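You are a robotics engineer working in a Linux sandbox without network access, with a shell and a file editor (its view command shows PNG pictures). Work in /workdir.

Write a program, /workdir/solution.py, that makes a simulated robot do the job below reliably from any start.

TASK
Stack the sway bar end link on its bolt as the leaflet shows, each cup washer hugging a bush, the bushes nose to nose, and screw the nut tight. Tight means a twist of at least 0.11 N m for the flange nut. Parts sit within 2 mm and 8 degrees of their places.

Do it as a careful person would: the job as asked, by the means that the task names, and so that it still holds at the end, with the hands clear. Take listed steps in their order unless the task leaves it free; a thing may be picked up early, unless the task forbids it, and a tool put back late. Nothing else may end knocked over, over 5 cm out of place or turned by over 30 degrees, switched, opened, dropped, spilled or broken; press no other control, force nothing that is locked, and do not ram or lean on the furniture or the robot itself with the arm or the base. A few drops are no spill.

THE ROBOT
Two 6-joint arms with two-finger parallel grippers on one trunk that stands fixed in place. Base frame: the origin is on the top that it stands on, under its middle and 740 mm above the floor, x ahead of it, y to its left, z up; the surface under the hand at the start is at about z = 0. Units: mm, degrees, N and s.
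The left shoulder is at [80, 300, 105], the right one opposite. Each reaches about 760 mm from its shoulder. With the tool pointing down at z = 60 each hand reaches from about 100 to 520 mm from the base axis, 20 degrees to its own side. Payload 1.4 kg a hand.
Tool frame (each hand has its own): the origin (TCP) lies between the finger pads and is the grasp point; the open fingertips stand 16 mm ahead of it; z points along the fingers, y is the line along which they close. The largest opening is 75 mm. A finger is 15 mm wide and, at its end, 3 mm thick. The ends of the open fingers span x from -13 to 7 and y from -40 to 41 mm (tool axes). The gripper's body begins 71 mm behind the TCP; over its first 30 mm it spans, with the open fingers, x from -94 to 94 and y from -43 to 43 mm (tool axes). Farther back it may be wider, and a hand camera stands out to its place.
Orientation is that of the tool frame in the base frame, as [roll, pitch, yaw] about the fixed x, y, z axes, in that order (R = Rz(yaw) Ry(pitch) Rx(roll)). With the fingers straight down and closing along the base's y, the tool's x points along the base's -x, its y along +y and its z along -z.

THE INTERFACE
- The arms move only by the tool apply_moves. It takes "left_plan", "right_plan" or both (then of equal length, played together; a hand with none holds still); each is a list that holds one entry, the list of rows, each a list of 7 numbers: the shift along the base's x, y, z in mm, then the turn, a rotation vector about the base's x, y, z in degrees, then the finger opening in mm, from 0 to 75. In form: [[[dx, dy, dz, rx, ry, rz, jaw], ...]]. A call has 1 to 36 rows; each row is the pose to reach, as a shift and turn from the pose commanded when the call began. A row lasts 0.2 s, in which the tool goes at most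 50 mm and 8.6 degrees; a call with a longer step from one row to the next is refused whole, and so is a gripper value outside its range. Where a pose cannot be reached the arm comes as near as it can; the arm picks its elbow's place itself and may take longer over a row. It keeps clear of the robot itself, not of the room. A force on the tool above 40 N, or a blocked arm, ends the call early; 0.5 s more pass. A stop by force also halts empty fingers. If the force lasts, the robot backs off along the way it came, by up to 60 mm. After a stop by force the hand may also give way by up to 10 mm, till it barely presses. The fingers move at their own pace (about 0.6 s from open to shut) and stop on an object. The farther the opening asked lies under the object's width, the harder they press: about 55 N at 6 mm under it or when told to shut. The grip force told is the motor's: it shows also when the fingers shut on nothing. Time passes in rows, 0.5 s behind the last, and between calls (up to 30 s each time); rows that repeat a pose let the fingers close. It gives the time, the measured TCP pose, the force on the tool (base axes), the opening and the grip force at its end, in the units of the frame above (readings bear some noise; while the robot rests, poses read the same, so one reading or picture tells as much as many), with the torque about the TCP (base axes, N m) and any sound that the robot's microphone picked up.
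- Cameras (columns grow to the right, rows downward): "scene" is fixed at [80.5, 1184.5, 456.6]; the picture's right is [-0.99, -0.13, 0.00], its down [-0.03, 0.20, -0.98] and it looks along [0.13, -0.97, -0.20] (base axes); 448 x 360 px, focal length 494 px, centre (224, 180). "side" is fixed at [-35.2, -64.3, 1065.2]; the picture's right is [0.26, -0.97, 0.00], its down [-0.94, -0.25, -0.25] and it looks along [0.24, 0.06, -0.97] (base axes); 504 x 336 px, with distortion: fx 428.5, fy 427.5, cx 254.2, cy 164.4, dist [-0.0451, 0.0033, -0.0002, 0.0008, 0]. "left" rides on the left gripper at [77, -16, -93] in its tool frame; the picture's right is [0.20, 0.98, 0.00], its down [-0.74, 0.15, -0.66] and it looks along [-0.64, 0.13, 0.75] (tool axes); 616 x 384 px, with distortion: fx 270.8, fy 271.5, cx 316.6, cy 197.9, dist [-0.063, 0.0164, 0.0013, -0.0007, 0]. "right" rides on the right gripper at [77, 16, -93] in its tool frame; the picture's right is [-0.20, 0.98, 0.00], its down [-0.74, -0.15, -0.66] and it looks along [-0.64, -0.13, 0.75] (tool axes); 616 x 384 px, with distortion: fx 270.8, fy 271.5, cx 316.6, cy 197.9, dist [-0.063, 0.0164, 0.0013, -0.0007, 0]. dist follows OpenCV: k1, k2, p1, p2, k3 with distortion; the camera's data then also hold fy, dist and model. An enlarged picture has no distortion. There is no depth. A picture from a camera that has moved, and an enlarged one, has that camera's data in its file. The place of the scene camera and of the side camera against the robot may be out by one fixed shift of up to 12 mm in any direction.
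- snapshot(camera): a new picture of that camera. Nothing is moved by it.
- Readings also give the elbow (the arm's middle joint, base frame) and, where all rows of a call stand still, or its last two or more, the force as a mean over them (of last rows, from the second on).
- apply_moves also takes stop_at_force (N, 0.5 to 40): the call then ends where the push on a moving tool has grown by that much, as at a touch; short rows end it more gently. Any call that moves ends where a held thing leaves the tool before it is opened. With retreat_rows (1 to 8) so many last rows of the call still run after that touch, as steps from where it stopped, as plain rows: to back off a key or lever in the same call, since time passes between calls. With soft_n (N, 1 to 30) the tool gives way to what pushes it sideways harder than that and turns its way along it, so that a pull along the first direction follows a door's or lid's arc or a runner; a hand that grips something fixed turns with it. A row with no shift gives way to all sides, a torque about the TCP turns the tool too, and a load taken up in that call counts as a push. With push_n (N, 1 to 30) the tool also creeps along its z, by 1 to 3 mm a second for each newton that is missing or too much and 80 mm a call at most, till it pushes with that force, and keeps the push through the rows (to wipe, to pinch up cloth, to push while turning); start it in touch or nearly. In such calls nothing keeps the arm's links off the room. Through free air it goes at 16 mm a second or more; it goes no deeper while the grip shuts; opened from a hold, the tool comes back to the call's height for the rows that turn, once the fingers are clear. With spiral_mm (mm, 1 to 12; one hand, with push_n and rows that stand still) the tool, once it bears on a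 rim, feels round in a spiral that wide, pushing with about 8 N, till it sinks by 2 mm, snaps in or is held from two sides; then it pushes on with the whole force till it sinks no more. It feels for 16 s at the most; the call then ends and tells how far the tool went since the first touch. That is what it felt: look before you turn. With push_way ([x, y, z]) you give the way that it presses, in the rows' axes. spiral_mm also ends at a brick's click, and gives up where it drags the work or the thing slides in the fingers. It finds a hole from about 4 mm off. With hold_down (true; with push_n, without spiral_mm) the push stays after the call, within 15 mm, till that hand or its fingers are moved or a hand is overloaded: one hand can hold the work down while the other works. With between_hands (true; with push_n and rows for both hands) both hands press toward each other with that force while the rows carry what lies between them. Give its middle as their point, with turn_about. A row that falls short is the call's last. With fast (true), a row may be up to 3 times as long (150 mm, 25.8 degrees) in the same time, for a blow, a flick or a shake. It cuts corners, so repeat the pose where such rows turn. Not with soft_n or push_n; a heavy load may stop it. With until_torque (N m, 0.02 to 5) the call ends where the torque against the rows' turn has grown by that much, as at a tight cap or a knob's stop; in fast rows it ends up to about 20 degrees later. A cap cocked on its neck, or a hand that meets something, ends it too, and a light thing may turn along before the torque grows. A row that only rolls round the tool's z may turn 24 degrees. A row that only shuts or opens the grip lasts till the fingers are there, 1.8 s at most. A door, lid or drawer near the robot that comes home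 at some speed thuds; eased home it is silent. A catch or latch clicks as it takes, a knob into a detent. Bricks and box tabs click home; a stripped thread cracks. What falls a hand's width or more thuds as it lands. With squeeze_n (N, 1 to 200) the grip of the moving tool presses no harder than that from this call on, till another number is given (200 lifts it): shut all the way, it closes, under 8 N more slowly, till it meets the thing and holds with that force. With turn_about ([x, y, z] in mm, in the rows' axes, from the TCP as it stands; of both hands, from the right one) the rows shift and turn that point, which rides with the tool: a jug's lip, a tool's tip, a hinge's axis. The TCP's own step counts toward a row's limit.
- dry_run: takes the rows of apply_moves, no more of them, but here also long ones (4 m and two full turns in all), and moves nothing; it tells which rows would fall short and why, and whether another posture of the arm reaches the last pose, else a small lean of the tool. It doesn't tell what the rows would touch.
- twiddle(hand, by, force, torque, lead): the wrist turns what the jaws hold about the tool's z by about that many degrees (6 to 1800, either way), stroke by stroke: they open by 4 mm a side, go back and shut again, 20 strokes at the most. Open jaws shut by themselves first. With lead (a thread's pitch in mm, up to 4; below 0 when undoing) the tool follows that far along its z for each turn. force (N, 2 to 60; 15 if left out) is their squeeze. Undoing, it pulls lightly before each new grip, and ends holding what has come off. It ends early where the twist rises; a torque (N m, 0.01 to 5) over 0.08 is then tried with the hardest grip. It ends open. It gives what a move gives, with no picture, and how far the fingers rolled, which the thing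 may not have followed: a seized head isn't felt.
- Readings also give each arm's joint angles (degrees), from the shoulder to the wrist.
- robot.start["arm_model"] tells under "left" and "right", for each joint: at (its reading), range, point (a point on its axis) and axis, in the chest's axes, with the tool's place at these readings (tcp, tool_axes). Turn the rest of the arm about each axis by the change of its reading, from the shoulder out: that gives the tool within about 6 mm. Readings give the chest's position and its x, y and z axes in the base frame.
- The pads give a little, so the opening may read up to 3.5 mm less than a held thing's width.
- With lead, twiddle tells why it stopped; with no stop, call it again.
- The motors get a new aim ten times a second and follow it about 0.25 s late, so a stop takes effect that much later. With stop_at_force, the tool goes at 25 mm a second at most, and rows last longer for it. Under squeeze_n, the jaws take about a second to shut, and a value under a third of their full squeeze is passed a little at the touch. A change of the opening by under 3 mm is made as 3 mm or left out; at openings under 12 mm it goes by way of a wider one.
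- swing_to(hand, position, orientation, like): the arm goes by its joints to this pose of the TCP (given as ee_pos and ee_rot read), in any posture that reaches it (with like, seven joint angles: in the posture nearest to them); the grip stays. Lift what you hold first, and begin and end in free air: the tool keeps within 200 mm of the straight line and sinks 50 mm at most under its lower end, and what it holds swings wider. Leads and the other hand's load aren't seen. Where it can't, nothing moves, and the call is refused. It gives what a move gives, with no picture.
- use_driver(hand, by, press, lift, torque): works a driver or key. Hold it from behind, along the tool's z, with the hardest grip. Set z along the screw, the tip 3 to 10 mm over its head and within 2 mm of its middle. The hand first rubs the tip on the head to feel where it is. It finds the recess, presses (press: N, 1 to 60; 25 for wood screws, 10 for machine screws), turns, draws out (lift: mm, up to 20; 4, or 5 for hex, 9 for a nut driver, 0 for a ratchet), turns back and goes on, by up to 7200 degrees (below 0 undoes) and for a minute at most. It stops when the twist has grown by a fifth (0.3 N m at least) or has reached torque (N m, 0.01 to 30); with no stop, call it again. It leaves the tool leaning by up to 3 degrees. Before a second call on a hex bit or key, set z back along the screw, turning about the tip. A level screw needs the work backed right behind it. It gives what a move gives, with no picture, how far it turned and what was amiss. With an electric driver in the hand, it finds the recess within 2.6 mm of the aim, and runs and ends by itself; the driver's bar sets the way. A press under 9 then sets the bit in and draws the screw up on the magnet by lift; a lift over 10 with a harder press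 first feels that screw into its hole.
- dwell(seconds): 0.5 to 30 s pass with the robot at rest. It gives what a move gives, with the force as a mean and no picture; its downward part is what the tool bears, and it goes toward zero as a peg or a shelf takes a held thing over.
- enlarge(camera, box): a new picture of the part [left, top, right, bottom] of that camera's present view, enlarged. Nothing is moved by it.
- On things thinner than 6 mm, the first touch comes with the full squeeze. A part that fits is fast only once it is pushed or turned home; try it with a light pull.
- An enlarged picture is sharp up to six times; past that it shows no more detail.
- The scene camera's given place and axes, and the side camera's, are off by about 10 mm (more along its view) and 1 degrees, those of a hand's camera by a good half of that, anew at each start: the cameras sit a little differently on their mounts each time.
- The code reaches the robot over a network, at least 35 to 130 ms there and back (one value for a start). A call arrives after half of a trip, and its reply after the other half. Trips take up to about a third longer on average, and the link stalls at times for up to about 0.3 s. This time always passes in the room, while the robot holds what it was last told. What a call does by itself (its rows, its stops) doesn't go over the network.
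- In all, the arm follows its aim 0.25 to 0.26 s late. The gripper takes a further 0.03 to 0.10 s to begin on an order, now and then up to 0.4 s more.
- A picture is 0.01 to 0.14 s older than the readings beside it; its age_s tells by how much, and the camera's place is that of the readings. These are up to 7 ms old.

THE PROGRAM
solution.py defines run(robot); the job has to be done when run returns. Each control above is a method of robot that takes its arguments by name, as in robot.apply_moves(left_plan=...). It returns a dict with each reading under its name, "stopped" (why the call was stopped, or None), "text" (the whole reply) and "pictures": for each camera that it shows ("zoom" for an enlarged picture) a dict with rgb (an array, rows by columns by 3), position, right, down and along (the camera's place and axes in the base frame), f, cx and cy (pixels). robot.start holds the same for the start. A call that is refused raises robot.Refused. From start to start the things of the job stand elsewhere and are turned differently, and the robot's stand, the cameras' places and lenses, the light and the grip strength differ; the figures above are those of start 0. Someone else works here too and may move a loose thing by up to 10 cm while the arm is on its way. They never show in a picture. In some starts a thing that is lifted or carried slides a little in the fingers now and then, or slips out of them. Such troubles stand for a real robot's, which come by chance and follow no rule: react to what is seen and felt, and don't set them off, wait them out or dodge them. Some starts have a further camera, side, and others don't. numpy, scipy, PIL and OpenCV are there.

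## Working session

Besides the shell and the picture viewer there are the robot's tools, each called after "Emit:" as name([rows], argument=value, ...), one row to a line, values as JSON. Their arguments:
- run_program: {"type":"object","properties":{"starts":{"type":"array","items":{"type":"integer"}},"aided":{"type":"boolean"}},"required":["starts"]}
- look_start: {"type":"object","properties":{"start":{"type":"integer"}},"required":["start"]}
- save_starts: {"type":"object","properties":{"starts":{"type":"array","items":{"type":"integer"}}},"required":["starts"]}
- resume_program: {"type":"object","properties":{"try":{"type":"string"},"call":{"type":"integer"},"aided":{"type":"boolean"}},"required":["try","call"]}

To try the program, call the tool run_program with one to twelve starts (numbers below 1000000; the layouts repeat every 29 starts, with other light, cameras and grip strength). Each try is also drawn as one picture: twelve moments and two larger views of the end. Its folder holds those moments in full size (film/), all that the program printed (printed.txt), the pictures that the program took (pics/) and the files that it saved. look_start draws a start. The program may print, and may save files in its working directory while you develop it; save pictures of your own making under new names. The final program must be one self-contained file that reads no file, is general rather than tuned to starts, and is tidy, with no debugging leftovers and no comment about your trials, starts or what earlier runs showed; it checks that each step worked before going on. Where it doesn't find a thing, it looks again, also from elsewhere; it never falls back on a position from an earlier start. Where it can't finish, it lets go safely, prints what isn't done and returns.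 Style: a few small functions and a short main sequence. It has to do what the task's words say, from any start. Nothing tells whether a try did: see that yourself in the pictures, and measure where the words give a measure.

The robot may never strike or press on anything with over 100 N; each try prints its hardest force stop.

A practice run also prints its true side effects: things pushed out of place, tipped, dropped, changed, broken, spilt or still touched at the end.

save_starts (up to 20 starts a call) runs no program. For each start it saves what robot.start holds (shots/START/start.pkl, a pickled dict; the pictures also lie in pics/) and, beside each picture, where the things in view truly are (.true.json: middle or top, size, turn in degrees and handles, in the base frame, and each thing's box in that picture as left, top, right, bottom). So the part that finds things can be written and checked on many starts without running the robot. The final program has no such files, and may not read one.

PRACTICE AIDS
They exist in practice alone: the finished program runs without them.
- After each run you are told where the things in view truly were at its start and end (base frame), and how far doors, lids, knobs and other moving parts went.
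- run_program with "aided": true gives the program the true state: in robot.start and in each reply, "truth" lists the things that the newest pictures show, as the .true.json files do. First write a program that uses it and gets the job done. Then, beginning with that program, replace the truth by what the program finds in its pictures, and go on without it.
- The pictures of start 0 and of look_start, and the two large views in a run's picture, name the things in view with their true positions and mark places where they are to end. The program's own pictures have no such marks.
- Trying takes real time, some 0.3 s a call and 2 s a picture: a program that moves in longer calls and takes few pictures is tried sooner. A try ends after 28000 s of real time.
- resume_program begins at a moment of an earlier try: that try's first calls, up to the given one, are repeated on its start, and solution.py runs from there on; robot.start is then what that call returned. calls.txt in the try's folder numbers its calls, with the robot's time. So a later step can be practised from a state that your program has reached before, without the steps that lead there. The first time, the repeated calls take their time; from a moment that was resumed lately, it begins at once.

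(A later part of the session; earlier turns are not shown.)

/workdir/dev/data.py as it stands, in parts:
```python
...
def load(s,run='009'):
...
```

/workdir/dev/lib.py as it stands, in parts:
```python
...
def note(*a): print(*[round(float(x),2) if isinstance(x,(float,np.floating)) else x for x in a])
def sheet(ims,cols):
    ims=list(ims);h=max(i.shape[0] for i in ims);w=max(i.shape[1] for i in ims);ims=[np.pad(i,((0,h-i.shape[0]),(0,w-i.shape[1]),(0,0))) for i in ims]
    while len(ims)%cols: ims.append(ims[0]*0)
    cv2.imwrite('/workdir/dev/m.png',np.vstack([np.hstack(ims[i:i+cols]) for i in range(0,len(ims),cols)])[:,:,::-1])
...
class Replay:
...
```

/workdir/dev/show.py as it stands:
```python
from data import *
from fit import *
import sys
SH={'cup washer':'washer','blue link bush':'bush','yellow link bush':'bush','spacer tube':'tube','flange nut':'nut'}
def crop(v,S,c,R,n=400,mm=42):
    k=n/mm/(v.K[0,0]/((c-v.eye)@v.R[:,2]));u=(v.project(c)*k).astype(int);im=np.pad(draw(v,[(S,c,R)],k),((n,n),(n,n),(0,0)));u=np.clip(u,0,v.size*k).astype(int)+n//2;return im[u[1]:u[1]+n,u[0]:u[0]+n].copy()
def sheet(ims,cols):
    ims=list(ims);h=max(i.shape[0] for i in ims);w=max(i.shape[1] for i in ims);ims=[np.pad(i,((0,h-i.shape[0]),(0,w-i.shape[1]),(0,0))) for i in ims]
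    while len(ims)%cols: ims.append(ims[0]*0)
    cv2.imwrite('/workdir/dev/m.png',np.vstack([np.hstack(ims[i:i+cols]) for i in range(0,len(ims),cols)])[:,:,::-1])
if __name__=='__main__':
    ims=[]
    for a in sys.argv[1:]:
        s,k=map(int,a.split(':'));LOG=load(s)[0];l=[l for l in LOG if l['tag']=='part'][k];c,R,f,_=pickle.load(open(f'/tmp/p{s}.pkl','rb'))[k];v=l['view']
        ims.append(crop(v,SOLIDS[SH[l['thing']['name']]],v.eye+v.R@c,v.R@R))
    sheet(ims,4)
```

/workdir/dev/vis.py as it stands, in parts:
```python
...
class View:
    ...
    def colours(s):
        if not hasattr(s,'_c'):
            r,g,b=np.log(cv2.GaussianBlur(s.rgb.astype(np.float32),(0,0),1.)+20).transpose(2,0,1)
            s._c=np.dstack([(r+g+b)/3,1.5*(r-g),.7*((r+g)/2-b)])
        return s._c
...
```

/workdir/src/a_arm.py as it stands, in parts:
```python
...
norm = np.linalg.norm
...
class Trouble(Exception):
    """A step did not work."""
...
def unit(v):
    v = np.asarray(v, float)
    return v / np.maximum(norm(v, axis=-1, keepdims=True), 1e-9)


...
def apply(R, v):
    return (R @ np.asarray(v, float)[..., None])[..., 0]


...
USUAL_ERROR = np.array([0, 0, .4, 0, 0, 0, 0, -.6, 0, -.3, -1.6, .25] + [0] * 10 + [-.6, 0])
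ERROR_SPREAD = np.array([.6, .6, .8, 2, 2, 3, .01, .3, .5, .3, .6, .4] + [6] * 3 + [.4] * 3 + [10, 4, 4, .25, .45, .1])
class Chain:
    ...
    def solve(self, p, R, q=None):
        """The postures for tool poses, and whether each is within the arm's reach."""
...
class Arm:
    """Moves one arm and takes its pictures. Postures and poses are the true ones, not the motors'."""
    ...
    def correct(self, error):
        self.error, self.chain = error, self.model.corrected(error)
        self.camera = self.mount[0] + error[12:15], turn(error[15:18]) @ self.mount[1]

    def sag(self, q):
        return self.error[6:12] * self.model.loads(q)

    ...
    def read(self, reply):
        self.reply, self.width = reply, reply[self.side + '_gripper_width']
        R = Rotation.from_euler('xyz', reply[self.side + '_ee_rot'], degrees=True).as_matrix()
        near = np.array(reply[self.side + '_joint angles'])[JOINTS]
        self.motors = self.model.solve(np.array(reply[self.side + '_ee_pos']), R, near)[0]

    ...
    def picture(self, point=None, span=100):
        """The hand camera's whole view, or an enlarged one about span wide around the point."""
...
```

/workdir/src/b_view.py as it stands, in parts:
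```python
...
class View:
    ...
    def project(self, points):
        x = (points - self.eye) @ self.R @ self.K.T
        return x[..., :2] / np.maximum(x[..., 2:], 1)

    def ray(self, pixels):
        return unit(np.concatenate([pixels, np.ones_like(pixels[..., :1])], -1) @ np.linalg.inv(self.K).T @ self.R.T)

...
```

```bash
cd /workdir; cat dev/trk.py dev/cal2.py dev/cal4.py dev/t_mos.py dev/t_rec.py dev/data.py; cat dev/ls2.py
```

```text
from data import *
import time
def tracks(views):
    sift=cv2.SIFT_create(nfeatures=700,contrastThreshold=.02);F=[]
    for v in views:
        k,d=sift.detectAndCompute(cv2.cvtColor(v.rgb,cv2.COLOR_RGB2GRAY),None)
        uv=np.array([p.pt for p in k]).reshape(-1,2)-.25
        F.append((uv,d,v.ray(uv)))
    out=[]
    bf=cv2.BFMatcher()
    for i in range(len(views)):
        for j in range(i):
            a,b=F[i],F[j]
            if min(len(a[0]),len(b[0]))<10: continue
            m=np.array([(x.queryIdx,x.trainIdx) for x,y in bf.knnMatch(a[1],b[1],k=2) if x.distance<.75*y.distance]).reshape(-1,2)
            ia,ib=m.T.astype(int)
            n=unit(np.cross(views[j].eye-views[i].eye,a[2][ia]))
            ok=(np.abs((n*b[2][ib]).sum(1))<.2)&(np.linalg.norm(a[0][ia]-b[0][ib],axis=1)>3)
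            ia,ib=ia[ok],ib[ok]
            out.append((i,j,a[2][ia]@views[i].R,b[2][ib]@views[j].R))
    return out
if __name__=='__main__':
  for s in STARTS:
    LOG,st,K,mount=load(s);L=[l for l in LOG if l['tag']=='view'];t=time.time()
    M=tracks([l['view'] for l in L]);pickle.dump(M,open(f'/tmp/m{s}.pkl','wb'))
    print(s,time.time()-t,sum(len(m[2]) for m in M),sum(len(m[2])>15 for m in M),mount[0][0],mount[1][0],max(np.abs(l['qq']-l['q']).max() for l in L))
    if s==0: print([turn_of(l['rel']) for l in LOG if l['tag']=='part'][:3],[(l['pic']['cx'],l['pic']['cy'],l['pic']['f']) for l in LOG if l['tag']=='part'][:3])
from data import *
import time,sys
def grav(k,q):
    p,R,A,P=k.fk(q,True);hand=p+R@[-30,0,-120]
    g=np.cross(A,hand[...,None,:]-P)[...,2]
    g[...,:3]+=np.cross(A[...,:3,:],((P[...,2,:]+P[...,3,:])/2)[...,None,:]-P[...,:3,:])[...,2]
    g[...,1]+=np.cross(A[...,1,:],P[...,2,:]-P[...,1,:])[...,2]*.7
    return g/np.array([300,600,400,100,100,100])
def poses(x,L,K,mount):
    C=np.zeros((len(L),3));Rr=np.zeros((len(L),3,3))
    for a in (0,1):
        I=[i for i,l in enumerate(L) if l['a']==a];y=x.reshape(2,-1)[a]
        if not I: continue
        for i in I:
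            if 'g' not in L[i]: L[i]['g']=grav(K[a],L[i]['qq'])
        q=np.array([L[i]['qq']+y[:6]+y[12:18]*L[i]['g']+y[18:24]*np.tanh(L[i]['g']*8) for i in I])
        p,R=K[a].fk(q);C[I]=p+R@(mount[a][0]+y[6:9]);Rr[I]=R@turn(y[9:12])@mount[a][1]
    return C,Rr
def pairs(s):
    I=[];J=[];A=[];B=[]
    for i,j,a,b in pickle.load(open(f'/tmp/m{s}.pkl','rb')):
        if len(a)<15: continue
        E,inl=cv2.findEssentialMat(a[:,:2]/a[:,2:],b[:,:2]/b[:,2:],np.eye(3),cv2.RANSAC,.99,.8/271,200)
        if inl is None or inl.sum()<13: continue
        k=np.flatnonzero(inl.ravel());I+=[i]*len(k);J+=[j]*len(k);A.append(a[k]);B.append(b[k])
    return np.array(I),np.array(J),np.vstack(A),np.vstack(B)
def fit(L,K,mount,PP,pr,x0=None):
    I,J,A,B=PP;pr=np.tile(pr,2);x=np.zeros(48);x0=np.zeros(48) if x0 is None else x0
    cnt=np.bincount(I*100+J);pw=1/np.sqrt(1+cnt[I*100+J]/30)
    def errs(x):
        C,R=poses(x,L,K,mount);a=mv(R[I],A);b=mv(R[J],B);t=unit(C[J]-C[I]);na=np.cross(t,a);nb=np.cross(t,b)
        return (na*b).sum(1)/np.sqrt((na**2+nb**2).sum(1)+1e-4)*271
    act=np.flatnonzero(pr>.01)
    for s in (20,10,5,2,1,.7,.5,.5,.4,.4):
        e=errs(x);w=pw/np.sqrt(1+(e/s)**2)/s
        Jm=np.array([(errs(x+.01*np.eye(48)[k])-e)/.01*w for k in act]).T
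        x[act]-=np.linalg.solve(Jm.T@Jm+np.diag(pr[act]**-2.),Jm.T@(e*w)+(x-x0)[act]/pr[act]**2)
    e=np.abs(errs(x));cov=np.linalg.inv(Jm.T@Jm+np.diag(pr[act]**-2.))
    return x,np.median(e),(e<1).mean(),np.sqrt(np.diag(cov))
if __name__=='__main__':
  for s in STARTS:
    LOG,st,K,mount=load(s);L=[l for l in LOG if l['tag']=='view'];t=time.time();PP=pairs(s)
    b=[2]*6+[5]*3+[.5]*3;out=[]
    for pr in (b+[1e-3]*12,b+[1e-3]+[1]*5+[1e-3]*6,b+[1e-3]+[1]*5+[1e-3]+[1]*5):
        x,m,f,sd=fit(L,K,mount,PP,np.array(pr));out.append(x)
        print(s,len(PP[0]),round(m,3),round(f,2),end=' | ')
    print();print(out[0].reshape(2,-1)[:,:12]);print(out[2].reshape(2,-1)[:,12:])
    if s==0:print(sd)
    pickle.dump(out,open(f'/tmp/x{s}.pkl','wb'))
from data import *
from cal2 import grav
import sys
D=pickle.load(open('/tmp/D.pkl','rb'))
SC=np.array([.993,1,1.009,1.022])
def run(d,pr,x0,mode):
    K,mount,q=d['K'],d['mount'],d['q'].reshape(2,12,6);g=np.array([grav(K[a],q[a]) for a in(0,1)]);lag=np.tanh((d['aim']-d['q'])/.1).reshape(2,12,6)
    I,J,A,B=d['PP'];vi,c,ax,X,sh=d['P'];c=c/SC[sh][:,None];n=len(pr);pr=np.tile(pr,2);x0=np.tile(x0,2);x=x0.copy()
    cnt=np.bincount(I*100+J);pw=1/np.sqrt(1+cnt[I*100+J]/30)
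    u,v=np.nonzero(np.triu(np.abs(X[:,None]-X).max(2)==0,1))
    def errs(x):
        C=[];R=[]
        for a in (0,1):
            y=x.reshape(2,-1)[a];p,r=K[a].fk(q[a]+y[:6]+y[12:18]*g[a]+y[18:24]*np.tanh(g[a]*8)+y[24:30]*lag[a]);Rb=turn(y[33:36]);b=K[a].points[0]
            C.append((p+r@(mount[a][0]+y[6:9])-b)@Rb.T+b+y[30:33]);R.append(Rb@r@turn(y[9:12])@mount[a][1])
        C=np.vstack(C);R=np.vstack(R)
        a=mv(R[I],A);b=mv(R[J],B);t=unit(C[J]-C[I]);na=np.cross(t,a);nb=np.cross(t,b)
        ray=unit(mv(R[vi],c));dd=X-C[vi];P=C[vi]+mv(R[vi],c)
        return (na*b).sum(1)/np.sqrt((na**2+nb**2).sum(1)+1e-4)*271,np.cross(ray,dd),P,np.degrees(mv(R[vi],ax)[:,:2]),ray,C,R
    act=np.flatnonzero(pr>.001)
    for s in (20,10,5,2,1,.7,.5,.4,.3,.3):
        e=errs(x);w=pw/np.sqrt(1+(e[0]/s)**2)/s
        f=lambda e:np.r_[e[0]*w,e[1].ravel()/.25*(mode=='truth'),(e[2][:,2]-X[:,2])/1.5*(mode=='z'),(e[2][u]-e[2][v]).ravel()/1.5*(mode=='z')];r=f(e)
        Jm=np.array([(f(errs(x+.01*np.eye(2*n)[k]))-r)/.01 for k in act]).T
        x[act]-=np.linalg.solve(Jm.T@Jm+np.diag(pr[act]**-2.),Jm.T@r+(x-x0)[act]/pr[act]**2)
    e=errs(x);P=e[2];E=P-X;m=X.mean(0);G=np.zeros((len(X),3,4));G[:,:,:3]=np.eye(3);G[:,:,3]=np.cross(UP,X-m)
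    t=np.linalg.lstsq(G.reshape(-1,4),E.ravel())[0];E2=E-G@t
    return x.reshape(2,-1),e,E2,t,np.linalg.norm(np.cross(E2,e[4]),axis=1)
if __name__=='__main__':
  x0=np.zeros(36);x0[12:18]=[0,-.6,0,-.3,-1.75,.25];x0[22]=.18;x0[24:30]=[-.09,-.1,0,0,0,-.12];x0[34]=-.6
  b=[.6,.7,1,2,2,2.5]+[5]*3+[.4]*3;z=[0]*6;B=[10,4,4,.3,.5,.15]
  for name,pr in dict(full=b+[0,.4,.6,.4,1,.5]+[0,.15,.4,1,.25,.2]+[.06,.15,.1,.06,.04,.08]+B,sag=b+[0,.4,.6,.4,1,.5]+z+z+B,sag1=b+[0,0,0,0,1,0]+z+z+B).items():
   for mode in('truth','none','z'):
    O=[run(D[s],np.array(pr,float),x0,mode) for s in STARTS];E=np.concatenate([o[4] for o in O]);X=np.vstack([o[0] for o in O])
    print(name,mode,np.median(np.abs(np.concatenate([o[1][0] for o in O]))).round(3),np.percentile(E,[50,90,100]),'z',np.array([o[3][2] for o in O]).round(1),'z rms',np.concatenate([o[2][:,2] for o in O]).std().round(2))
    if mode=='truth':print(X.mean(0).reshape(-1,12),X.std(0).reshape(-1,12),sep='\n')
from cal4 import *
from show import sheet
XS=pickle.load(open('/tmp/XS.pkl','rb'))
def views(s):
    LOG,st,K,mount=load(s);out=[]
    for l in LOG:
        if l['tag']!='view':continue
        a=l['a'];y=XS[s][a];g=grav(K[a],l['qq']);p,r=K[a].fk(l['qq']+y[:6]+y[12:18]*g+y[18:24]*np.tanh(g*8));Rb=turn(y[33:36]);b=K[a].points[0]
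        out.append(View(l['pic'],(p+r@(mount[a][0]+y[6:9])-b)@Rb.T+b+y[30:33],Rb@r@turn(y[9:12])@mount[a][1]));out[-1].a=a
    return out,st
if __name__=='__main__':
  ims=[]
  for s in (2,1,25,7):
    V,st=views(s);X,Y=np.meshgrid(np.arange(640,0,-1.5),np.arange(650,-600,-1.5),indexing='ij');P=np.dstack([X,Y,X*0+10]);S=[]
    for a in (0,1):
        W=[v for v in V if v.a==a];m=cv2.dilate((np.percentile([v.rgb.mean(2) for v in W],80,axis=0)<.6*np.median([v.rgb for v in W])).astype(np.uint8),np.ones((9,9)))
        for v in W:
            uv=v.project(P);ok=(uv>4).all(2)&(uv<v.size-5).all(2)&(sample(m,uv)==0)&(unit(v.eye-P)[...,2]>.6)&((P-v.eye)@v.R[:,2]>50)
            S.append(np.where(ok[...,None],sample(v.rgb,uv),np.nan).astype(np.float32))
    S=np.array(S);n=np.isfinite(S[...,0]).sum(0);S.sort(0);im=np.take_along_axis(S,(np.maximum(n-1,0)//2)[None,...,None],0)[0];ims.append(np.nan_to_num(im).astype(np.uint8))
  sheet(ims,2)
from lib import *
import time
NAME={'cup washer':'washer','blue link bush':'blue bush','yellow link bush':'yellow bush','spacer tube':'tube','flange nut':'nut'}
Z=pickle.load(open('/tmp/zooms.pkl','rb'))[int(sys.argv[1])::2];t0=time.time();E={};ims=[]
for s,k,pic,t in Z:
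    v=View(pic);P=np.array(t['centre'],float);p=recognise(v,P,KINDS,16)
    if p is None: print(s,k,t['name'],t['tilt'],'none',v.project(P).round());ims.append(crop(v,None,P,0,200,70,f'{s}:{k}'));continue
    tilt=angle(p.R[:,2],UP);tilt=min(tilt,180-tilt) if p.kind=='tube' else tilt
    if p.kind!=NAME[t['name']] or abs(tilt-t['tilt'])>6: print(s,k,t['name'],t['tilt'],p.kind,round(tilt),round(p.share,2));ims.append(crop(v,p.shape,p.centre,p.R,200,70,f'{s}:{k}'))
    else: E.setdefault(p.kind,[]).append((p.share,abs(tilt-t['tilt']),p.centre[2]-np.mean(t['foot_top_z'])))
print((time.time()-t0)/len(Z))
for k,e in E.items(): print(k,len(e),np.percentile(e,[0,10,50,90,100],axis=0).T.ravel())
pickle.dump(ims,open(f'/tmp/ims{sys.argv[1]}.pkl','wb'))
import pickle
from core import *
from vis import *
np.set_printoptions(precision=2,suppress=True,linewidth=200)
STARTS=(0,1,2,7,8,9,12,15,17,18,25,26)
SIDES=['left','right']
def load(s,run='009'):
    LOG,st=pickle.load(open(f'../runs/{run}_start{s}/log.pkl','rb'))
    K=[Chain(st,x) for x in SIDES];mount=[]
    for a,x in enumerate(SIDES):
        L=[l for l in LOG if l['side']==x and l['tag']=='view']
        Vs=[View(l['pic']) for l in L]
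        p,R=K[a].fk(np.array([l['q'] for l in L]))
        mount.append((np.mean([(v.eye-pp)@RR for v,pp,RR in zip(Vs,p,R)],0),turn(np.mean([turn_of(RR.T@v.R) for v,RR in zip(Vs,R)],0))))
    for l in LOG:
        l['a']=a=SIDES.index(l['side']);l['view']=v=View(l['pic'])
        if l['tag'] in('view','start'):
            R=v.R@mount[a][1].T;l['qq']=K[a].ik(v.eye-R@mount[a][0],R,l['q'])[0];last=l['qq']
        else: l['qq']=l['q'] if l['tag']=='fingers' else last
        p,R=K[a].fk(l['qq']);l['rel']=(R@mount[a][1]).T@v.R
    return LOG,st,K,mount
def things(st):
    return st['truth']['things'] if isinstance(st['truth'],dict) else st['truth']
import json,glob,pickle
ab={'blue link bush':'B','yellow link bush':'Y','flange nut':'N','spacer tube':'S','washer board':'WB','bush board':'BB','end link leaflet':'L','cup washer':'W'}
import sys
for s in (map(int,sys.argv[1:]) if sys.argv[1:] else range(29)):
    th={}
    for f in glob.glob(f'shots/{s}/pics/*.true.json'):
        for t in json.load(open(f))['things']:
            th[(t['name'],tuple(t['centre']))]=t
    o=[]
    for k in sorted(th):
        t=th[k]; n=ab.get(t['name'],t['name']); c=t['centre']
        if n=='W': continue
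        if n in 'BY' and c[2]==22 and t['tilt']==180: continue
        o.append(f"{n}({c[0]:.0f},{c[1]:.0f},{c[2]:.0f}"+(f" t{t['tilt']}" if t['tilt'] else '')+")")
    print(s,len(th),' '.join(o))
```

View /workdir/start0/pics/000_scene.png

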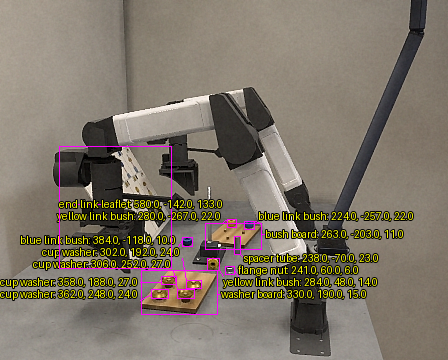

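View /workdir/start0/pics/000_side.png

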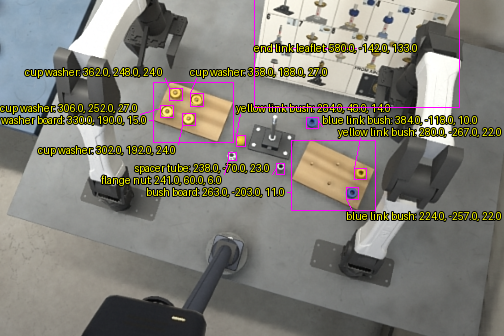

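```bash
cd /workdir; python dev/ls2.py; python - <<'E'
import json,glob
t=json.load(open('shots/2/pics/000_side.true.json' if glob.glob('shots/2/pics/000_side.true.json') else 'shots/2/pics/000_scene.true.json'))
for x in t['things'][:20]: print(x)
E
ls runs/010_start0 runs/010_start0/pics; cat runs/010_start0/printed.txt | head -30; ls /tmp/*.pkl | head -60
```

```text
0 13 B(384,-118,10) BB(263,-203,11) L(580,-142,133) N(241,60,6) S(238,-70,23) WB(330,190,15) Y(284,48,14 t82)
1 13 B(250,12,14 t90) BB(324,-35,11) N(440,571,6) nylon cam(360,1005,13) S(204,35,23) WB(217,423,15) Y(199,-7,10)
2 13 B(224,-127,10) BB(355,-268,11) L(594,19,133) N(265,-80,11 t40) S(367,-12,23) WB(336,164,15) Y(434,-211,10 t180)
3 13 B(393,-49,10) BB(301,-202,11) L(571,-64,133) N(375,349,6) S(373,5,23) WB(201,72,15) Y(327,-381,10)
4 13 B(340,14,10) BB(366,-291,11) L(565,-43,133) N(299,-133,14) S(398,-85,23) WB(324,169,15) Y(217,-177,10)
5 13 B(425,210,10) BB(325,-60,11) N(359,247,6) nylon cam(360,1005,13) S(239,-69,23) WB(205,411,15) Y(415,-56,10)
6 13 B(359,-76,10) BB(307,-218,11) L(565,82,133) N(383,248,6) S(216,-31,23) WB(269,209,15) Y(340,73,10)
7 13 B(329,-418,10) BB(392,-271,11) L(520,64,133) N(162,247,6) S(336,48,8 t90) WB(325,200,15) Y(470,-278,10)
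8 14 B(438,-438,10) BB(330,-323,11) L(587,-128,133) N(305,5,6) nylon cam(360,705,13) S(219,-382,23) WB(201,116,15) Y(313,-179,20 t11)
9 13 B(327,110,20 t12) BB(357,-165,11) L(553,63,133) N(262,214,18) S(401,51,23) WB(261,297,15) Y(221,-93,10)
10 13 B(216,-160,10) BB(313,-303,11) L(585,84,133) N(206,-94,6) S(418,-7,23) WB(272,132,15) Y(378,-28,10)
11 13 B(264,-109,10) BB(327,-264,11) L(562,-67,133) N(407,110,6) S(271,-394,23) WB(233,200,15) Y(200,4,10)
12 13 B(375,189,10) BB(222,-28,11) N(396,435,6) nylon cam(360,1005,13) S(183,8,35) WB(198,385,15) Y(416,-142,10)
13 13 B(402,-87,10) BB(347,-298,11) L(571,88,133) N(225,-39,6) S(212,72,23) WB(337,209,15) Y(232,-307,10)
14 13 B(289,259,10) BB(193,-54,11) N(499,471,6) nylon cam(360,1005,13) S(356,271,23) WB(225,434,15) Y(271,94,10)
15 13 B(243,-252,10) BB(253,-145,11) L(499,158,133) N(236,-5,6) S(452,-178,23) WB(209,183,15) Y(298,5,14 t27)
16 13 B(300,-111,10) BB(368,-295,11) L(599,-17,133) N(236,-66,6) S(349,11,23) WB(247,241,15) Y(428,35,10)
17 12 B(313,-294,10) BB(366,-392,11) N(422,-14,6) S(231,-378,23) WB(195,111,15) Y(360,-231,10)
18 13 B(343,-409,10) BB(296,-273,11) L(553,-37,133) N(287,100,18) S(310,-143,23) WB(327,167,15) Y(349,-14,14 t31)
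19 13 B(234,-318,22) BB(249,-334,11) L(583,-58,133) N(395,-27,6) S(426,-348,23) WB(249,163,15) Y(413,-245,10)
20 13 B(418,-291,10) BB(257,-287,11) L(581,-146,133) N(386,-55,6) S(432,-212,23) WB(186,126,15) Y(324,-203,15 t39)
21 13 B(234,-320,10) BB(325,-210,11) L(590,-63,133) N(442,-56,6) S(336,-87,23) WB(360,254,15) Y(428,-322,10)
22 12 B(426,-486,10) BB(240,-364,11) N(386,-86,6) S(433,-252,23) WB(278,124,15) Y(223,-88,10)
23 13 B(266,0,10) BB(362,-265,11) L(585,-53,133) N(378,96,6) S(204,-43,23) WB(266,140,15) Y(233,-418,10)
24 13 B(158,-118,10) BB(253,-172,11) L(538,18,133) N(199,127,6) S(381,-6,23) WB(253,291,15) Y(358,-224,10)
25 13 B(396,-253,10) BB(322,-242,11) L(570,-56,133) N(351,370,6) S(314,-90,8 t90) WB(266,188,15) Y(412,-110,10)
26 14 B(256,-72,10) BB(278,-382,11) L(504,-56,133) N(287,-228,6) nylon cam(360,705,13) S(422,-383,23) WB(190,119,15) Y(361,-56,10)
27 13 B(204,-57,10) BB(345,-167,11) L(545,202,133) N(345,-23,6) S(274,-308,23) WB(239,326,15) Y(222,133,10)
28 13 B(148,-77,10) BB(261,-311,11) L(540,-23,133) N(119,13,6) S(197,-55,23) WB(336,143,15) Y(291,9,10)
{'name': 'cup washer', 'centre': [345.0, 230.0, 27.0], 'size': [34.0, 33.0, 6.0], 'yaw': -123.0, 'tilt': 0, 'foot_top_z': [24.0, 30.0], 'box': [130, 174, 144, 188]}
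{'name': 'blue link bush', 'centre': [224.0, -127.0, 10.0], 'size': [29.0, 27.0, 19.0], 'yaw': -15.0, 'tilt': 0, 'foot_top_z': [0.0, 19.0], 'box': [292, 162, 304, 174]}
{'name': 'blue link bush', 'centre': [354.0, -334.0, 22.0], 'size': [29.0, 27.0, 19.0], 'yaw': -66.0, 'tilt': 180, 'foot_top_z': [12.0, 31.0], 'box': [345, 80, 357, 92]}
{'name': 'cup washer', 'centre': [313.0, 179.0, 24.0], 'size': [34.0, 33.0, 6.0], 'yaw': -123.0, 'tilt': 180, 'foot_top_z': [21.0, 27.0], 'box': [155, 178, 170, 193]}
{'name': 'spacer tube', 'centre': [367.0, -12.0, 23.0], 'size': [16.0, 16.0, 45.0], 'yaw': -50.0, 'tilt': 0, 'foot_top_z': [0.0, 45.0], 'box': [225, 127, 233, 138]}
{'name': 'cup washer', 'centre': [360.0, 149.0, 27.0], 'size': [34.0, 33.0, 6.0], 'yaw': -123.0, 'tilt': 0, 'foot_top_z': [24.0, 30.0], 'box': [159, 154, 174, 169]}
{'name': 'yellow link bush', 'centre': [434.0, -211.0, 10.0], 'size': [29.0, 27.0, 19.0], 'yaw': 97.0, 'tilt': 180, 'foot_top_z': [0.0, 19.0], 'box': [286, 73, 298, 85]}
{'name': 'yellow link bush', 'centre': [405.0, -311.0, 22.0], 'size': [29.0, 27.0, 19.0], 'yaw': -66.0, 'tilt': 180, 'foot_top_z': [12.0, 31.0], 'box': [328, 66, 340, 78]}
{'name': 'cup washer', 'centre': [392.0, 199.0, 24.0], 'size': [34.0, 33.0, 6.0], 'yaw': -123.0, 'tilt': 180, 'foot_top_z': [21.0, 27.0], 'box': [136, 152, 150, 165]}
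{'name': 'flange nut', 'centre': [265.0, -80.0, 11.0], 'size': [23.0, 23.0, 12.0], 'yaw': 31.0, 'tilt': 40, 'foot_top_z': [-3.0, 25.0], 'box': [267, 155, 276, 164]}
{'name': 'bush board', 'centre': [355.0, -268.0, 11.0], 'size': [180.0, 116.0, 21.0], 'yaw': -66.0, 'tilt': 0, 'foot_top_z': [0.0, 21.0], 'box': [285, 59, 367, 140]}
{'name': 'washer board', 'centre': [336.0, 164.0, 15.0], 'size': [180.0, 116.0, 29.0], 'yaw': -123.0, 'tilt': 0, 'foot_top_z': [0.0, 29.0], 'box': [124, 146, 208, 205]}
{'name': 'end link leaflet', 'centre': [594.0, 19.0, 133.0], 'size': [420.0, 193.0, 265.0], 'yaw': -94.0, 'tilt': 0, 'foot_top_z': [0.0, 265.0], 'box': [51, -12, 273, 121]}
runs/010_start0:
calls.pkl
calls.txt
dry.pkl
film
film.png
pics
printed.txt
res.pkl
solution.py
start.pkl

runs/010_start0/pics:
000_left.json
000_left.png
000_right.json
000_right.png
000_scene.json
000_scene.png
000_side.json
000_side.png
007_left.json
007_left.png
010_left.json
010_left.png
012_left.json
012_left.png
014_left.json
014_left.png
017_left.json
017_left.png
019_left.json
019_left.png
022_left.json
022_left.png
024_left.json
024_left.png
026_left.json
026_left.png
029_left.json
029_left.png
031_left.json
031_left.png
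034_left.json
034_left.png
036_left.json
036_left.png
039_left.json
039_left.png
043_right.json
043_right.png
045_right.json
045_right.png
047_right.json
047_right.png
050_right.json
050_right.png
052_right.json
052_right.png
055_right.json
055_right.png
057_right.json
057_right.png
060_right.json
060_right.png
062_right.json
062_right.png
064_right.json
064_right.png
067_right.json
067_right.png
069_right.json
069_right.png
072_right.json
072_right.png
074_right.json
074_right.png
/tmp/D.pkl
/tmp/XS.pkl
/tmp/ims0.pkl
/tmp/ims1.pkl
/tmp/m0.pkl
/tmp/m1.pkl
/tmp/m12.pkl
/tmp/m15.pkl
/tmp/m17.pkl
/tmp/m18.pkl
/tmp/m2.pkl
/tmp/m25.pkl
/tmp/m26.pkl
/tmp/m7.pkl
/tmp/m8.pkl
/tmp/m9.pkl
/tmp/p0.pkl
/tmp/p1.pkl
/tmp/p12.pkl
/tmp/p15.pkl
/tmp/p17.pkl
/tmp/p18.pkl
/tmp/p2.pkl
/tmp/p25.pkl
/tmp/p26.pkl
/tmp/p7.pkl
/tmp/p8.pkl
/tmp/p9.pkl
/tmp/x0.pkl
/tmp/x1.pkl
/tmp/x12.pkl
/tmp/x15.pkl
/tmp/x17.pkl
/tmp/x18.pkl
/tmp/x2.pkl
/tmp/x25.pkl
/tmp/x26.pkl
/tmp/x7.pkl
/tmp/x8.pkl
/tmp/x9.pkl
/tmp/zooms.pkl
```

```bash
cd /workdir/dev; cat t_fing.py; cat > surv.py <<'E'
from lib import *
SURVEY = [[30, -15, 85, 75, 80, 90], [20, -20, 100, 70, 75, 110], [15, 0, 90, 65, 45, 110], [-15, -25, 100, 82, 75, 110], [50, -20, 90, 70, 115, 35], [40, -15, 110, 25, 135, -50], [5, -25, 100, 80, 120, -65], [10, -30, 105, 80, 135, -100], [20, -10, 95, 70, 135, -110], [60, -20, 95, 80, 115, -110], [10, 25, 35, 65, 50, -110], [0, -20, 110, 30, 40, -90], [-15, -25, 105, 60, 65, -25], [25, -25, 90, 80, 70, -25]]
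RUNS=(0,1,2,7,9,12,14,15,20,22,25,28)
import json
def truth(s):
    th={}
    for f in glob.glob(f'/workdir/shots/{s%29}/pics/*.true.json'):
        for t in json.load(open(f))['things']: th[(t['name'],tuple(t['centre']))]=t
    return list(th.values())
def surveyed(s):
    robot=Replay(f'/workdir/runs/010_start{s}');arms=[Arm(robot,x) for x in ('left','right')];views=[]
    while len(views)<28:
        n,k,r=robot.calls[robot.i]
        if n=='snapshot':
            a=arms[k['camera']=='right'];v=a.picture();v.arm=a;views.append(v)
        else:
            r=getattr(robot,n)()
            for a in arms:a.read(r)
    return robot,arms,views
if __name__=='__main__':
    ims=[]
    for s in (0,2,7):
        robot,arms,views=surveyed(s)
        for a in arms:
            W=[v for v in views if v.arm is a];m=np.median([v.rgb for v in W],0).astype(np.uint8)
            ims.append(cv2.resize(m[120:384,60:560],None,fx=1.6,fy=1.6,interpolation=cv2.INTER_CUBIC))
    sheet(ims,2)
E
python surv.py
```

```text
from cal4 import *
from show import sheet
x0=np.zeros(36);x0[12:18]=[0,-.6,0,-.3,-1.75,.25];x0[22]=.18;x0[24:30]=[-.09,-.1,0,0,0,-.12];x0[34]=-.6
b=[.6,.7,1,2,2,2.5]+[5]*3+[.4]*3;z=[0]*6;B=[10,4,4,.3,.5,.15]
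pr=np.array(b+[0,.4,.6,.4,1,.5]+z+z+B,float);ims=[];XS={}
for s in STARTS:
    x=run(D[s],pr,x0,'none')[0];LOG,st,K,mount=load(s);XS[s]=x
    for a in (0,1):
        l=[l for l in LOG if l['tag']=='fingers' and l['a']==a][1]
        v=View(l['pic'],mount[a][0]+x[a,6:9],turn(x[a,9:12])@mount[a][1])
        g=np.stack(np.meshgrid(np.arange(-17,17,.125),np.arange(9,-10,-.125)[::-1]),-1)
        P=np.dstack([g[...,1],g[...,0],np.full(g.shape[:2],16.)]);im=sample(v.rgb,v.project(P)).copy()
        for yy in(-10,0,10): im[:,int((yy+17)*8),0]=255
        for xx in(-5,0,5): im[int((xx+10)*8),::3,1]=255
        cv2.putText(im,f"{s} {a} {l['w']}",(2,12),0,.45,(255,255,255));ims.append(im)
sheet(ims,6);pickle.dump(XS,open('/tmp/XS.pkl','wb'))
```

View /workdir/dev/m.png

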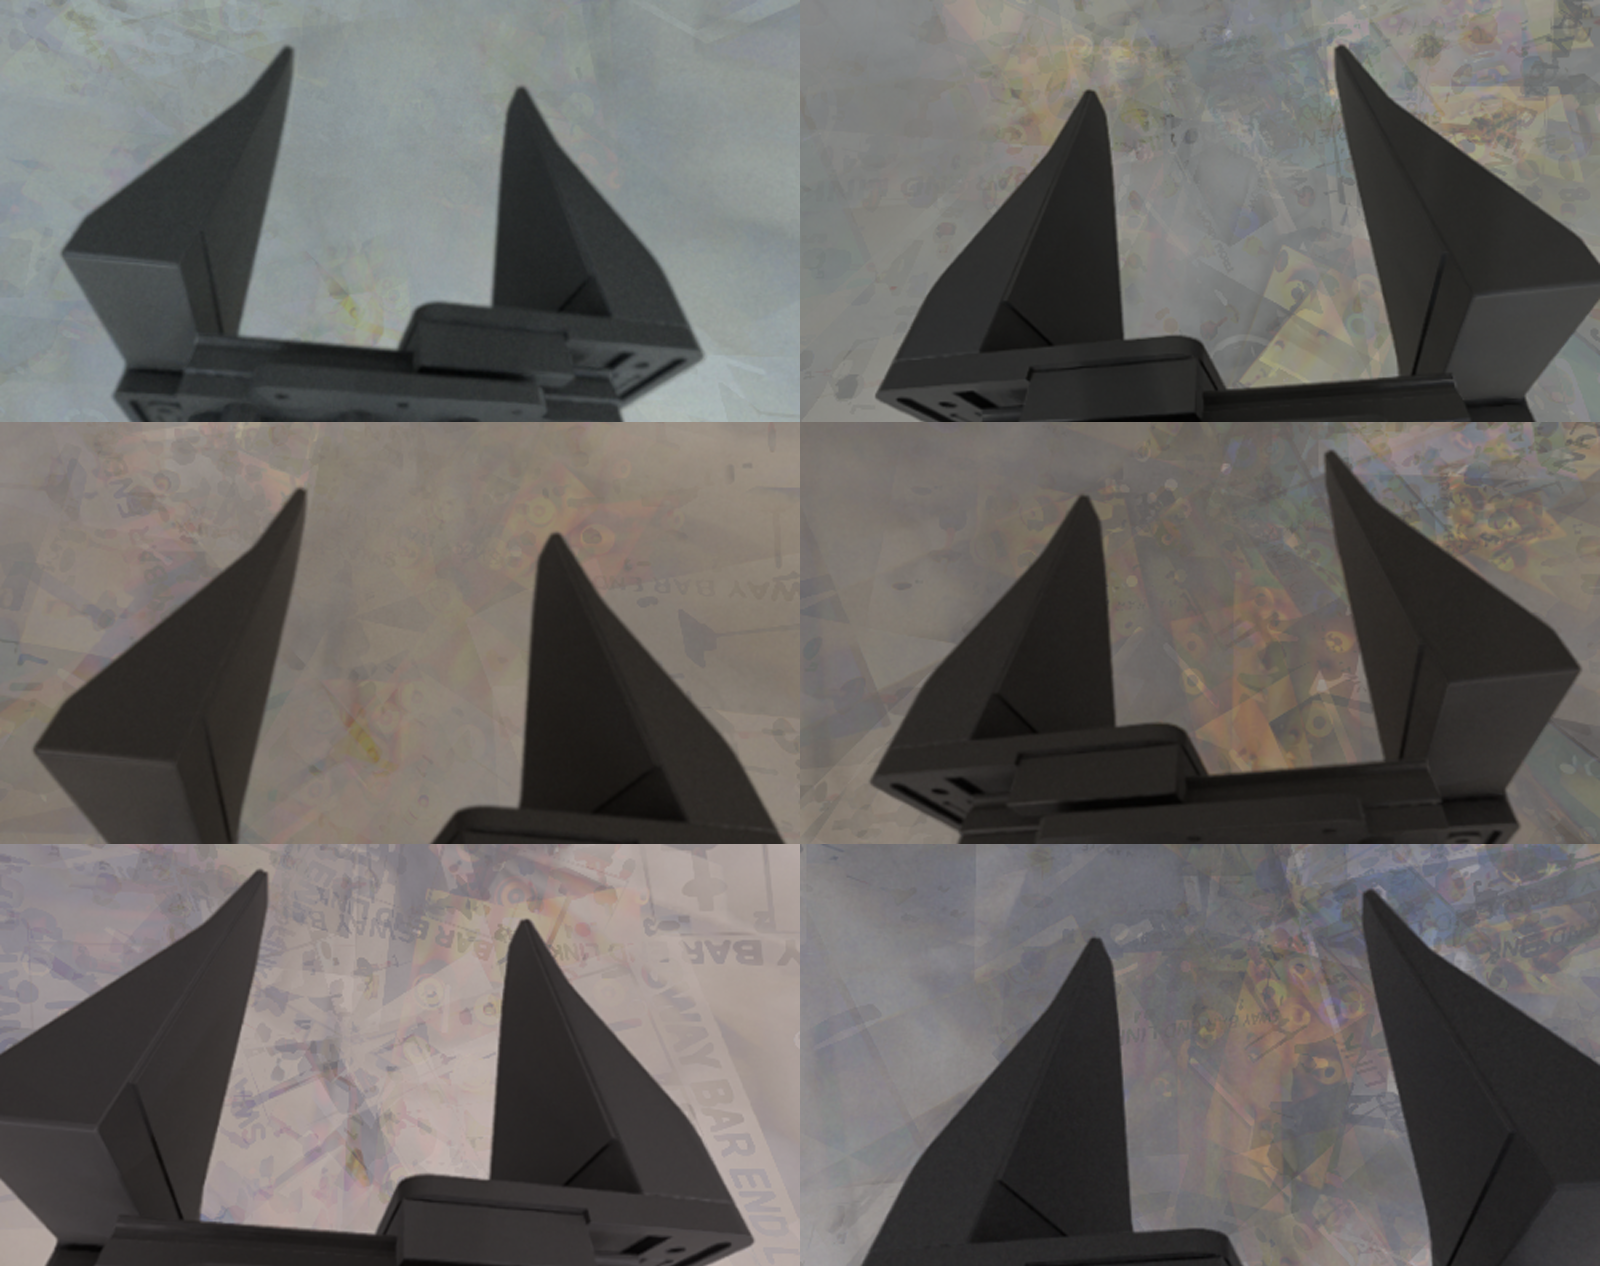

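```bash
cd /workdir; cat > src/d_calib.py <<'E'
# ---------------------------------------------------------------- learning the arms' errors from their pictures

FINGERTIPS = np.array([[5, -39.3, 16], [5, 39.3, 16]])


def matches(views):
    """Spots that two views both show: the views' numbers and the two lines of sight, in the cameras' axes."""
    sift, marks, found = cv2.SIFT_create(nfeatures=700, contrastThreshold=.02), [], []
    for i, view in enumerate(views):
        keys, looks = sift.detectAndCompute(cv2.cvtColor(view.rgb, cv2.COLOR_RGB2GRAY), None)
        if len(keys) < 15:
            continue
        pixels = np.array([key.pt for key in keys]) - .25
        for j, other_pixels, other_looks in marks:
            alike = cv2.BFMatcher().knnMatch(looks, other_looks, k=2)
            k, m = np.array([(a.queryIdx, a.trainIdx) for a, b in alike if a.distance < .75 * b.distance], int).reshape(-1, 2).T
            a, b = view.ray(pixels[k]), views[j].ray(other_pixels[m])
            good = np.abs((unit(np.cross(views[j].eye - view.eye, a)) * b).sum(1)) < .2
            good &= norm(pixels[k] - other_pixels[m], axis=1) > 3
            if good.sum() < 15:
                continue
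            a, b = a[good] @ view.R, b[good] @ views[j].R
            good = cv2.findEssentialMat(a[:, :2] / a[:, 2:], b[:, :2] / b[:, 2:], np.eye(3), cv2.RANSAC, .99, .003, 200)[1]
            if good is not None and good.sum() >= 13:
                found += [(i, j, a[n], b[n]) for n in np.flatnonzero(good)]
        marks.append((i, pixels, looks))
    if len(found) < 200:
        raise Trouble('the cameras show too little to find their bearings')
    return [np.array(column) for column in zip(*found)]


def fingertips(arm, views):
    """The lines of sight to the open fingers' tips, in the camera's axes."""
    view = copy.copy(views[0])
    view.eye, view.R = arm.mount
    grey = cv2.resize(np.median([v.colours[..., 0] for v in views], 0), None, fx=4, fy=4, interpolation=cv2.INTER_CUBIC)
    pixels, tips = (np.dstack(np.mgrid[:grey.shape[0], :grey.shape[1]][::-1]) - 1.5) / 4, []
    for tip in FINGERTIPS:
        near = norm(pixels - view.project(tip), axis=2) < 55
        dark = pixels[near & (grey < np.log(np.exp(np.percentile(grey[near], [2, 70])).mean()))]
        ahead = dark @ unit(view.project(tip) - view.project(tip - [5, -tip[1] / 12, 10]))
        tips.append(dark[ahead > ahead.max() - .8].mean(0))
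    return view.ray(np.array(tips)) @ view.R


def calibrate(arms, views):
    """Correct the arms so that the lines of sight to each spot meet. Returns the spots."""
    i, j, a, b = matches(views)
    weight = (1 + np.bincount(i * 100 + j)[i * 100 + j] / 30) ** -.5
    own = [[view for view in views if view.arm is arm] for arm in arms]
    tips = [fingertips(arm, its) for arm, its in zip(arms, own)]

    def misses(errors):
        off = []
        for arm, its, rays, error in zip(arms, own, tips, errors.reshape(2, -1)):
            arm.correct(error)
            motors = np.array([view.motors for view in its])
            for view, eye, R in zip(its, *arm.eye(motors + arm.sag(motors))):
                view.eye, view.R = eye, R
            off.append(np.cross(rays @ arm.camera[1].T, FINGERTIPS - arm.camera[0]))
        eyes, Rs = np.array([view.eye for view in views]), np.array([view.R for view in views])
        rays, base = np.array([apply(Rs[i], a), apply(Rs[j], b)]), eyes[j] - eyes[i]
        normals = np.cross(unit(base), rays)
        gap = 271 * (normals[0] * rays[1]).sum(1) / np.sqrt((normals ** 2).sum((0, 2)) + 1e-4)
        return np.r_[gap, np.ravel(off)], eyes[i], base, rays

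    usual, spring = np.tile(USUAL_ERROR, 2), np.tile(ERROR_SPREAD, 2) ** -2.
    errors = usual
    for scale in (20, 10, 5, 2, 1, .7, .5, .4, .3, .3):
        miss = misses(errors)[0]
        J = np.array([misses(errors + step)[0] - miss for step in .01 * np.eye(len(errors))]) * 100
        weighted = J * np.r_[weight, np.full(12, 2)] ** 2 / (scale ** 2 + miss ** 2)
        errors = errors - np.linalg.solve(weighted @ J.T + np.diag(spring), weighted @ miss + spring * (errors - usual))
    miss, eyes, base, rays = misses(errors)
    note('calibrated', len(i), np.median(np.abs(miss)), miss[-12:], '\n', errors.reshape(2, -1))  # D
    normal = np.cross(*rays)
    good = (np.abs(miss[:-12]) < .6) & (norm(normal, axis=1) > .1)
    return (eyes + rays[0] * ((np.cross(base, rays[1]) * normal).sum(1) / (normal ** 2).sum(1))[:, None])[good]


E
cd dev; cat > t_cal.py <<'E'
from surv import *
import time
for s in RUNS[int(sys.argv[1])::2]:
    robot,arms,views=surveyed(s);t=time.time();P=calibrate(arms,views);print(s,time.time()-t,len(P))
    pickle.dump(([a.error for a in arms],P),open(f'/tmp/cal{s}.pkl','wb'))
E
python t_cal.py 0 > /tmp/o0 & python t_cal.py 1 > /tmp/o1; wait; cat /tmp/o0 /tmp/o1
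```

```text
calibrated 4661 0.31 [-0.08  0.05 -0.05  0.44 -0.06  0.32  0.09  0.59  0.34 -0.03  0.04 -0.03] 
 [[ -0.32  -0.79   0.52   0.43  -0.07  -0.39   0.    -0.19  -0.86   0.14  -1.32  -0.05   9.72  -0.03 -11.75  -0.02  -0.66  -0.01  -1.36  -1.82   1.31   0.24  -0.49   0.01]
 [ -0.37  -0.2   -0.16   1.72  -1.74  -3.16   0.    -0.37  -0.72   0.2   -0.81  -0.52   2.57  -1.22  -2.59  -0.06  -0.24  -0.07   1.36   1.81  -1.31  -0.29  -0.71  -0.01]]
0 6.041061878204346 3322
calibrated 6827 0.26 [-0.13  1.75  0.19  1.02  1.2   0.03 -0.39  0.05 -0.22  0.2  -0.02  0.13] 
 [[ 0.42 -0.22 -0.29 -1.94 -0.23 -1.36  0.   -0.37 -0.69  0.19 -0.53 -0.6   2.12 -5.77  1.46  0.7   0.2  -0.39 -7.71 -1.39  1.83  0.02 -0.41 -0.01]
 [ 0.12  0.04 -0.81  2.95  1.66 -0.37  0.    0.12 -1.1   0.25 -1.08  0.21 -0.49  1.91 -8.37  0.39 -0.55  0.18  7.75  1.38 -1.83 -0.1  -0.8   0.  ]]
2 6.107825756072998 5269
calibrated 5993 0.32 [-0.08  0.22 -0.02  0.28  0.07  0.14 -0.17  0.04 -0.09  0.1   0.02  0.06] 
 [[-0.05  0.43 -1.41  0.57 -1.08 -0.65  0.   -0.06 -0.78  0.01 -0.62 -0.53  6.18 -7.82 -8.71 -0.28 -0.15 -0.07  6.36  1.35 -2.71  0.12 -0.54  0.  ]
 [ 0.17 -0.24  0.55 -3.08  1.23 -0.91  0.   -0.26 -0.42  0.04 -0.95 -0.23 -2.98 -4.76  2.62 -0.37  0.23  0.04 -6.32 -1.36  2.72 -0.01 -0.66  0.  ]]
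9 5.90078330039978 4327
calibrated 3423 0.26 [ 0.09  0.01  0.06 -0.2   0.02 -0.13 -0.02 -0.03 -0.03 -0.06  0.04 -0.05] 
 [[ -0.18  -0.2   -0.91   2.67  -1.46  -0.95   0.    -0.55  -0.75   0.26  -0.64  -0.42 -11.07  -0.47   9.83   0.07   0.13   0.21   3.     1.21  -4.2    0.34  -0.3    0.01]
 [ -0.06  -0.07   1.83  -1.36  -0.84  -1.6    0.    -0.28  -0.37  -0.39  -0.98  -0.15   4.68   0.66  -4.83  -0.11  -0.16   0.25  -2.98  -1.22   4.2   -0.16  -0.91  -0.  ]]
14 5.027077674865723 2550
calibrated 3431 0.32 [-0.2  -1.21 -0.46  0.3  -0.05  0.22 -0.3  -0.05 -0.21  0.02 -0.02  0.02] 
 [[ 0.29 -0.6   0.56  4.81  2.24  1.51  0.   -0.55 -0.16  0.22 -0.82 -0.58  4.22  8.52 -5.44 -0.82 -0.58 -0.15  4.75 -4.2  -4.11  0.43 -0.52 -0.01]
 [ 0.47  0.14  0.35  2.29  1.04 -1.03  0.   -0.43 -0.38  0.17 -1.06 -0.97 -4.74 -1.43 -2.4   0.04 -0.23  0.72 -4.74  4.2   4.11 -0.26 -0.69  0.01]]
20 5.3526976108551025 2346
calibrated 6493 0.29 [-0.07  0.07 -0.04  0.41  0.38  0.07  0.09  0.27  0.19 -0.05 -0.07 -0.02] 
 [[-0.05  0.42 -0.65  0.97 -0.2   0.17  0.    0.07 -0.92  0.43 -0.49 -0.33  5.15 -7.13  1.52  0.02 -0.42 -0.41 -7.34  1.94  2.14  0.18 -0.92  0.  ]
 [-0.32 -0.37 -0.75  5.46 -1.84 -3.78  0.   -0.05 -0.66  0.3  -0.94 -0.03  1.05  1.7  -7.36 -0.18  0.36  0.47  7.35 -1.95 -2.13 -0.27 -0.29 -0.01]]
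25 7.077054023742676 4802
calibrated 4680 0.28 [ 0.03  0.03  0.02  0.07 -0.19  0.15 -0.13  0.   -0.09  0.06 -0.09  0.06] 
 [[ 0.49 -0.66 -0.24 -1.4   3.08 -3.16  0.   -0.46 -0.77  0.13 -0.85 -0.61 -2.52 -5.3  -1.96 -0.12 -0.21  0.08 -5.4  -5.46 -0.46 -0.03 -0.16 -0.01]
 [ 0.26 -1.01  1.81 -1.15  1.29 -2.86  0.   -0.39 -0.69 -0.75 -1.72  0.03  9.34 -4.7  -9.13 -0.02  0.19  0.56  5.42  5.45  0.46  0.05 -1.04  0.01]]
1 5.625912666320801 3426
calibrated 6147 0.4 [ 0.02  0.02  0.02  0.06  0.05  0.01 -0.16  0.07 -0.07  0.73 -0.14  0.53] 
 [[ -0.86  -0.52  -1.25  -4.96  -2.84  -0.63   0.    -0.53  -1.23   0.3   -1.11  -0.48  -4.61   4.44  -0.22  -0.09  -0.25  -0.56 -15.48  -1.55   8.02   0.13   0.84   0.02]
 [ -1.38  -0.88   1.9    1.44  -1.04   3.3    0.     0.3   -0.46   0.19  -0.6   -0.15  -2.66  -5.13   4.82   0.41   0.04   0.28  15.54   1.54  -8.02  -0.46  -2.08  -0.04]]
7 6.415036678314209 3870
calibrated 3935 0.26 [ 0.08 -0.12  0.03 -0.09  0.12 -0.13 -0.84  0.06 -0.59  0.06 -0.07  0.06] 
 [[ 0.1  -0.37 -0.44  1.79  0.37 -2.82  0.   -0.57 -0.92  0.31 -0.75 -0.34  2.68 -3.7   0.31  0.13 -0.08 -0.6   0.44 -4.1  -0.17  0.1  -0.58 -0.  ]
 [ 0.12 -0.74  1.4   0.9   0.38 -2.99  0.   -0.2  -0.14  0.14 -0.87  0.26  2.45  3.15  8.56  0.93 -0.29  0.57 -0.41  4.09  0.18 -0.09 -0.62  0.  ]]
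12 4.955472469329834 2938
calibrated 4319 0.29 [ 0.03 -0.62 -0.12 -0.41  0.02 -0.29 -1.19 -0.7  -1.21 -0.21  0.12 -0.16] 
 [[-0.06 -0.37 -0.35  3.09 -0.1   2.14  0.   -0.35 -0.5  -0.02 -0.89 -0.36 -1.67  1.27  5.23  0.11  0.22  0.25  2.6   1.07 -1.73  0.17 -0.29  0.  ]
 [ 0.04  0.49  1.01  0.83  0.02 -0.91  0.   -0.02  0.    0.13 -0.28  0.49 -5.7   7.29  8.93  0.06  0.08  0.22 -2.59 -1.07  1.73 -0.1  -0.91  0.  ]]
15 5.525598764419556 3133
calibrated 4998 0.31 [-0.09 -0.06 -0.07  1.03 -0.01  0.73 -0.11  0.06 -0.04  0.02  0.06  0.01] 
 [[-0.13 -1.05  0.9  -0.71 -1.69  1.71  0.   -0.19 -0.66  0.24 -0.84  0.32  2.96 -0.71  2.72 -0.7  -0.17 -0.19 -3.67  0.44  0.67  0.21 -0.37  0.  ]
 [-0.27  0.05 -0.04  2.54 -0.65 -1.61  0.   -0.42 -0.62  0.03 -0.72 -0.73  2.56  4.44 -5.9   0.46 -0.44  0.28  3.68 -0.45 -0.66 -0.24 -0.83 -0.01]]
22 6.172720909118652 3648
calibrated 5535 0.3 [-0.67 -0.05 -0.45  0.18  0.13  0.05 -0.29  0.04 -0.17 -0.01  0.03 -0.01] 
 [[ 0.13  0.23 -1.08  2.63  0.82 -0.31  0.    0.16 -0.87  0.37 -0.38 -0.27  1.03 -1.65 -1.82  0.11 -0.02 -0.16 -1.29 -1.07 -0.55  0.17 -0.41 -0.  ]
 [ 0.08 -0.18  0.11  2.04 -0.4  -2.63  0.    0.14 -0.97  0.3  -0.86 -0.19 -1.63  5.01  0.75  0.42 -0.18  0.74  1.31  1.06  0.55 -0.15 -0.79  0.  ]]
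28 6.7767839431762695 4030
```

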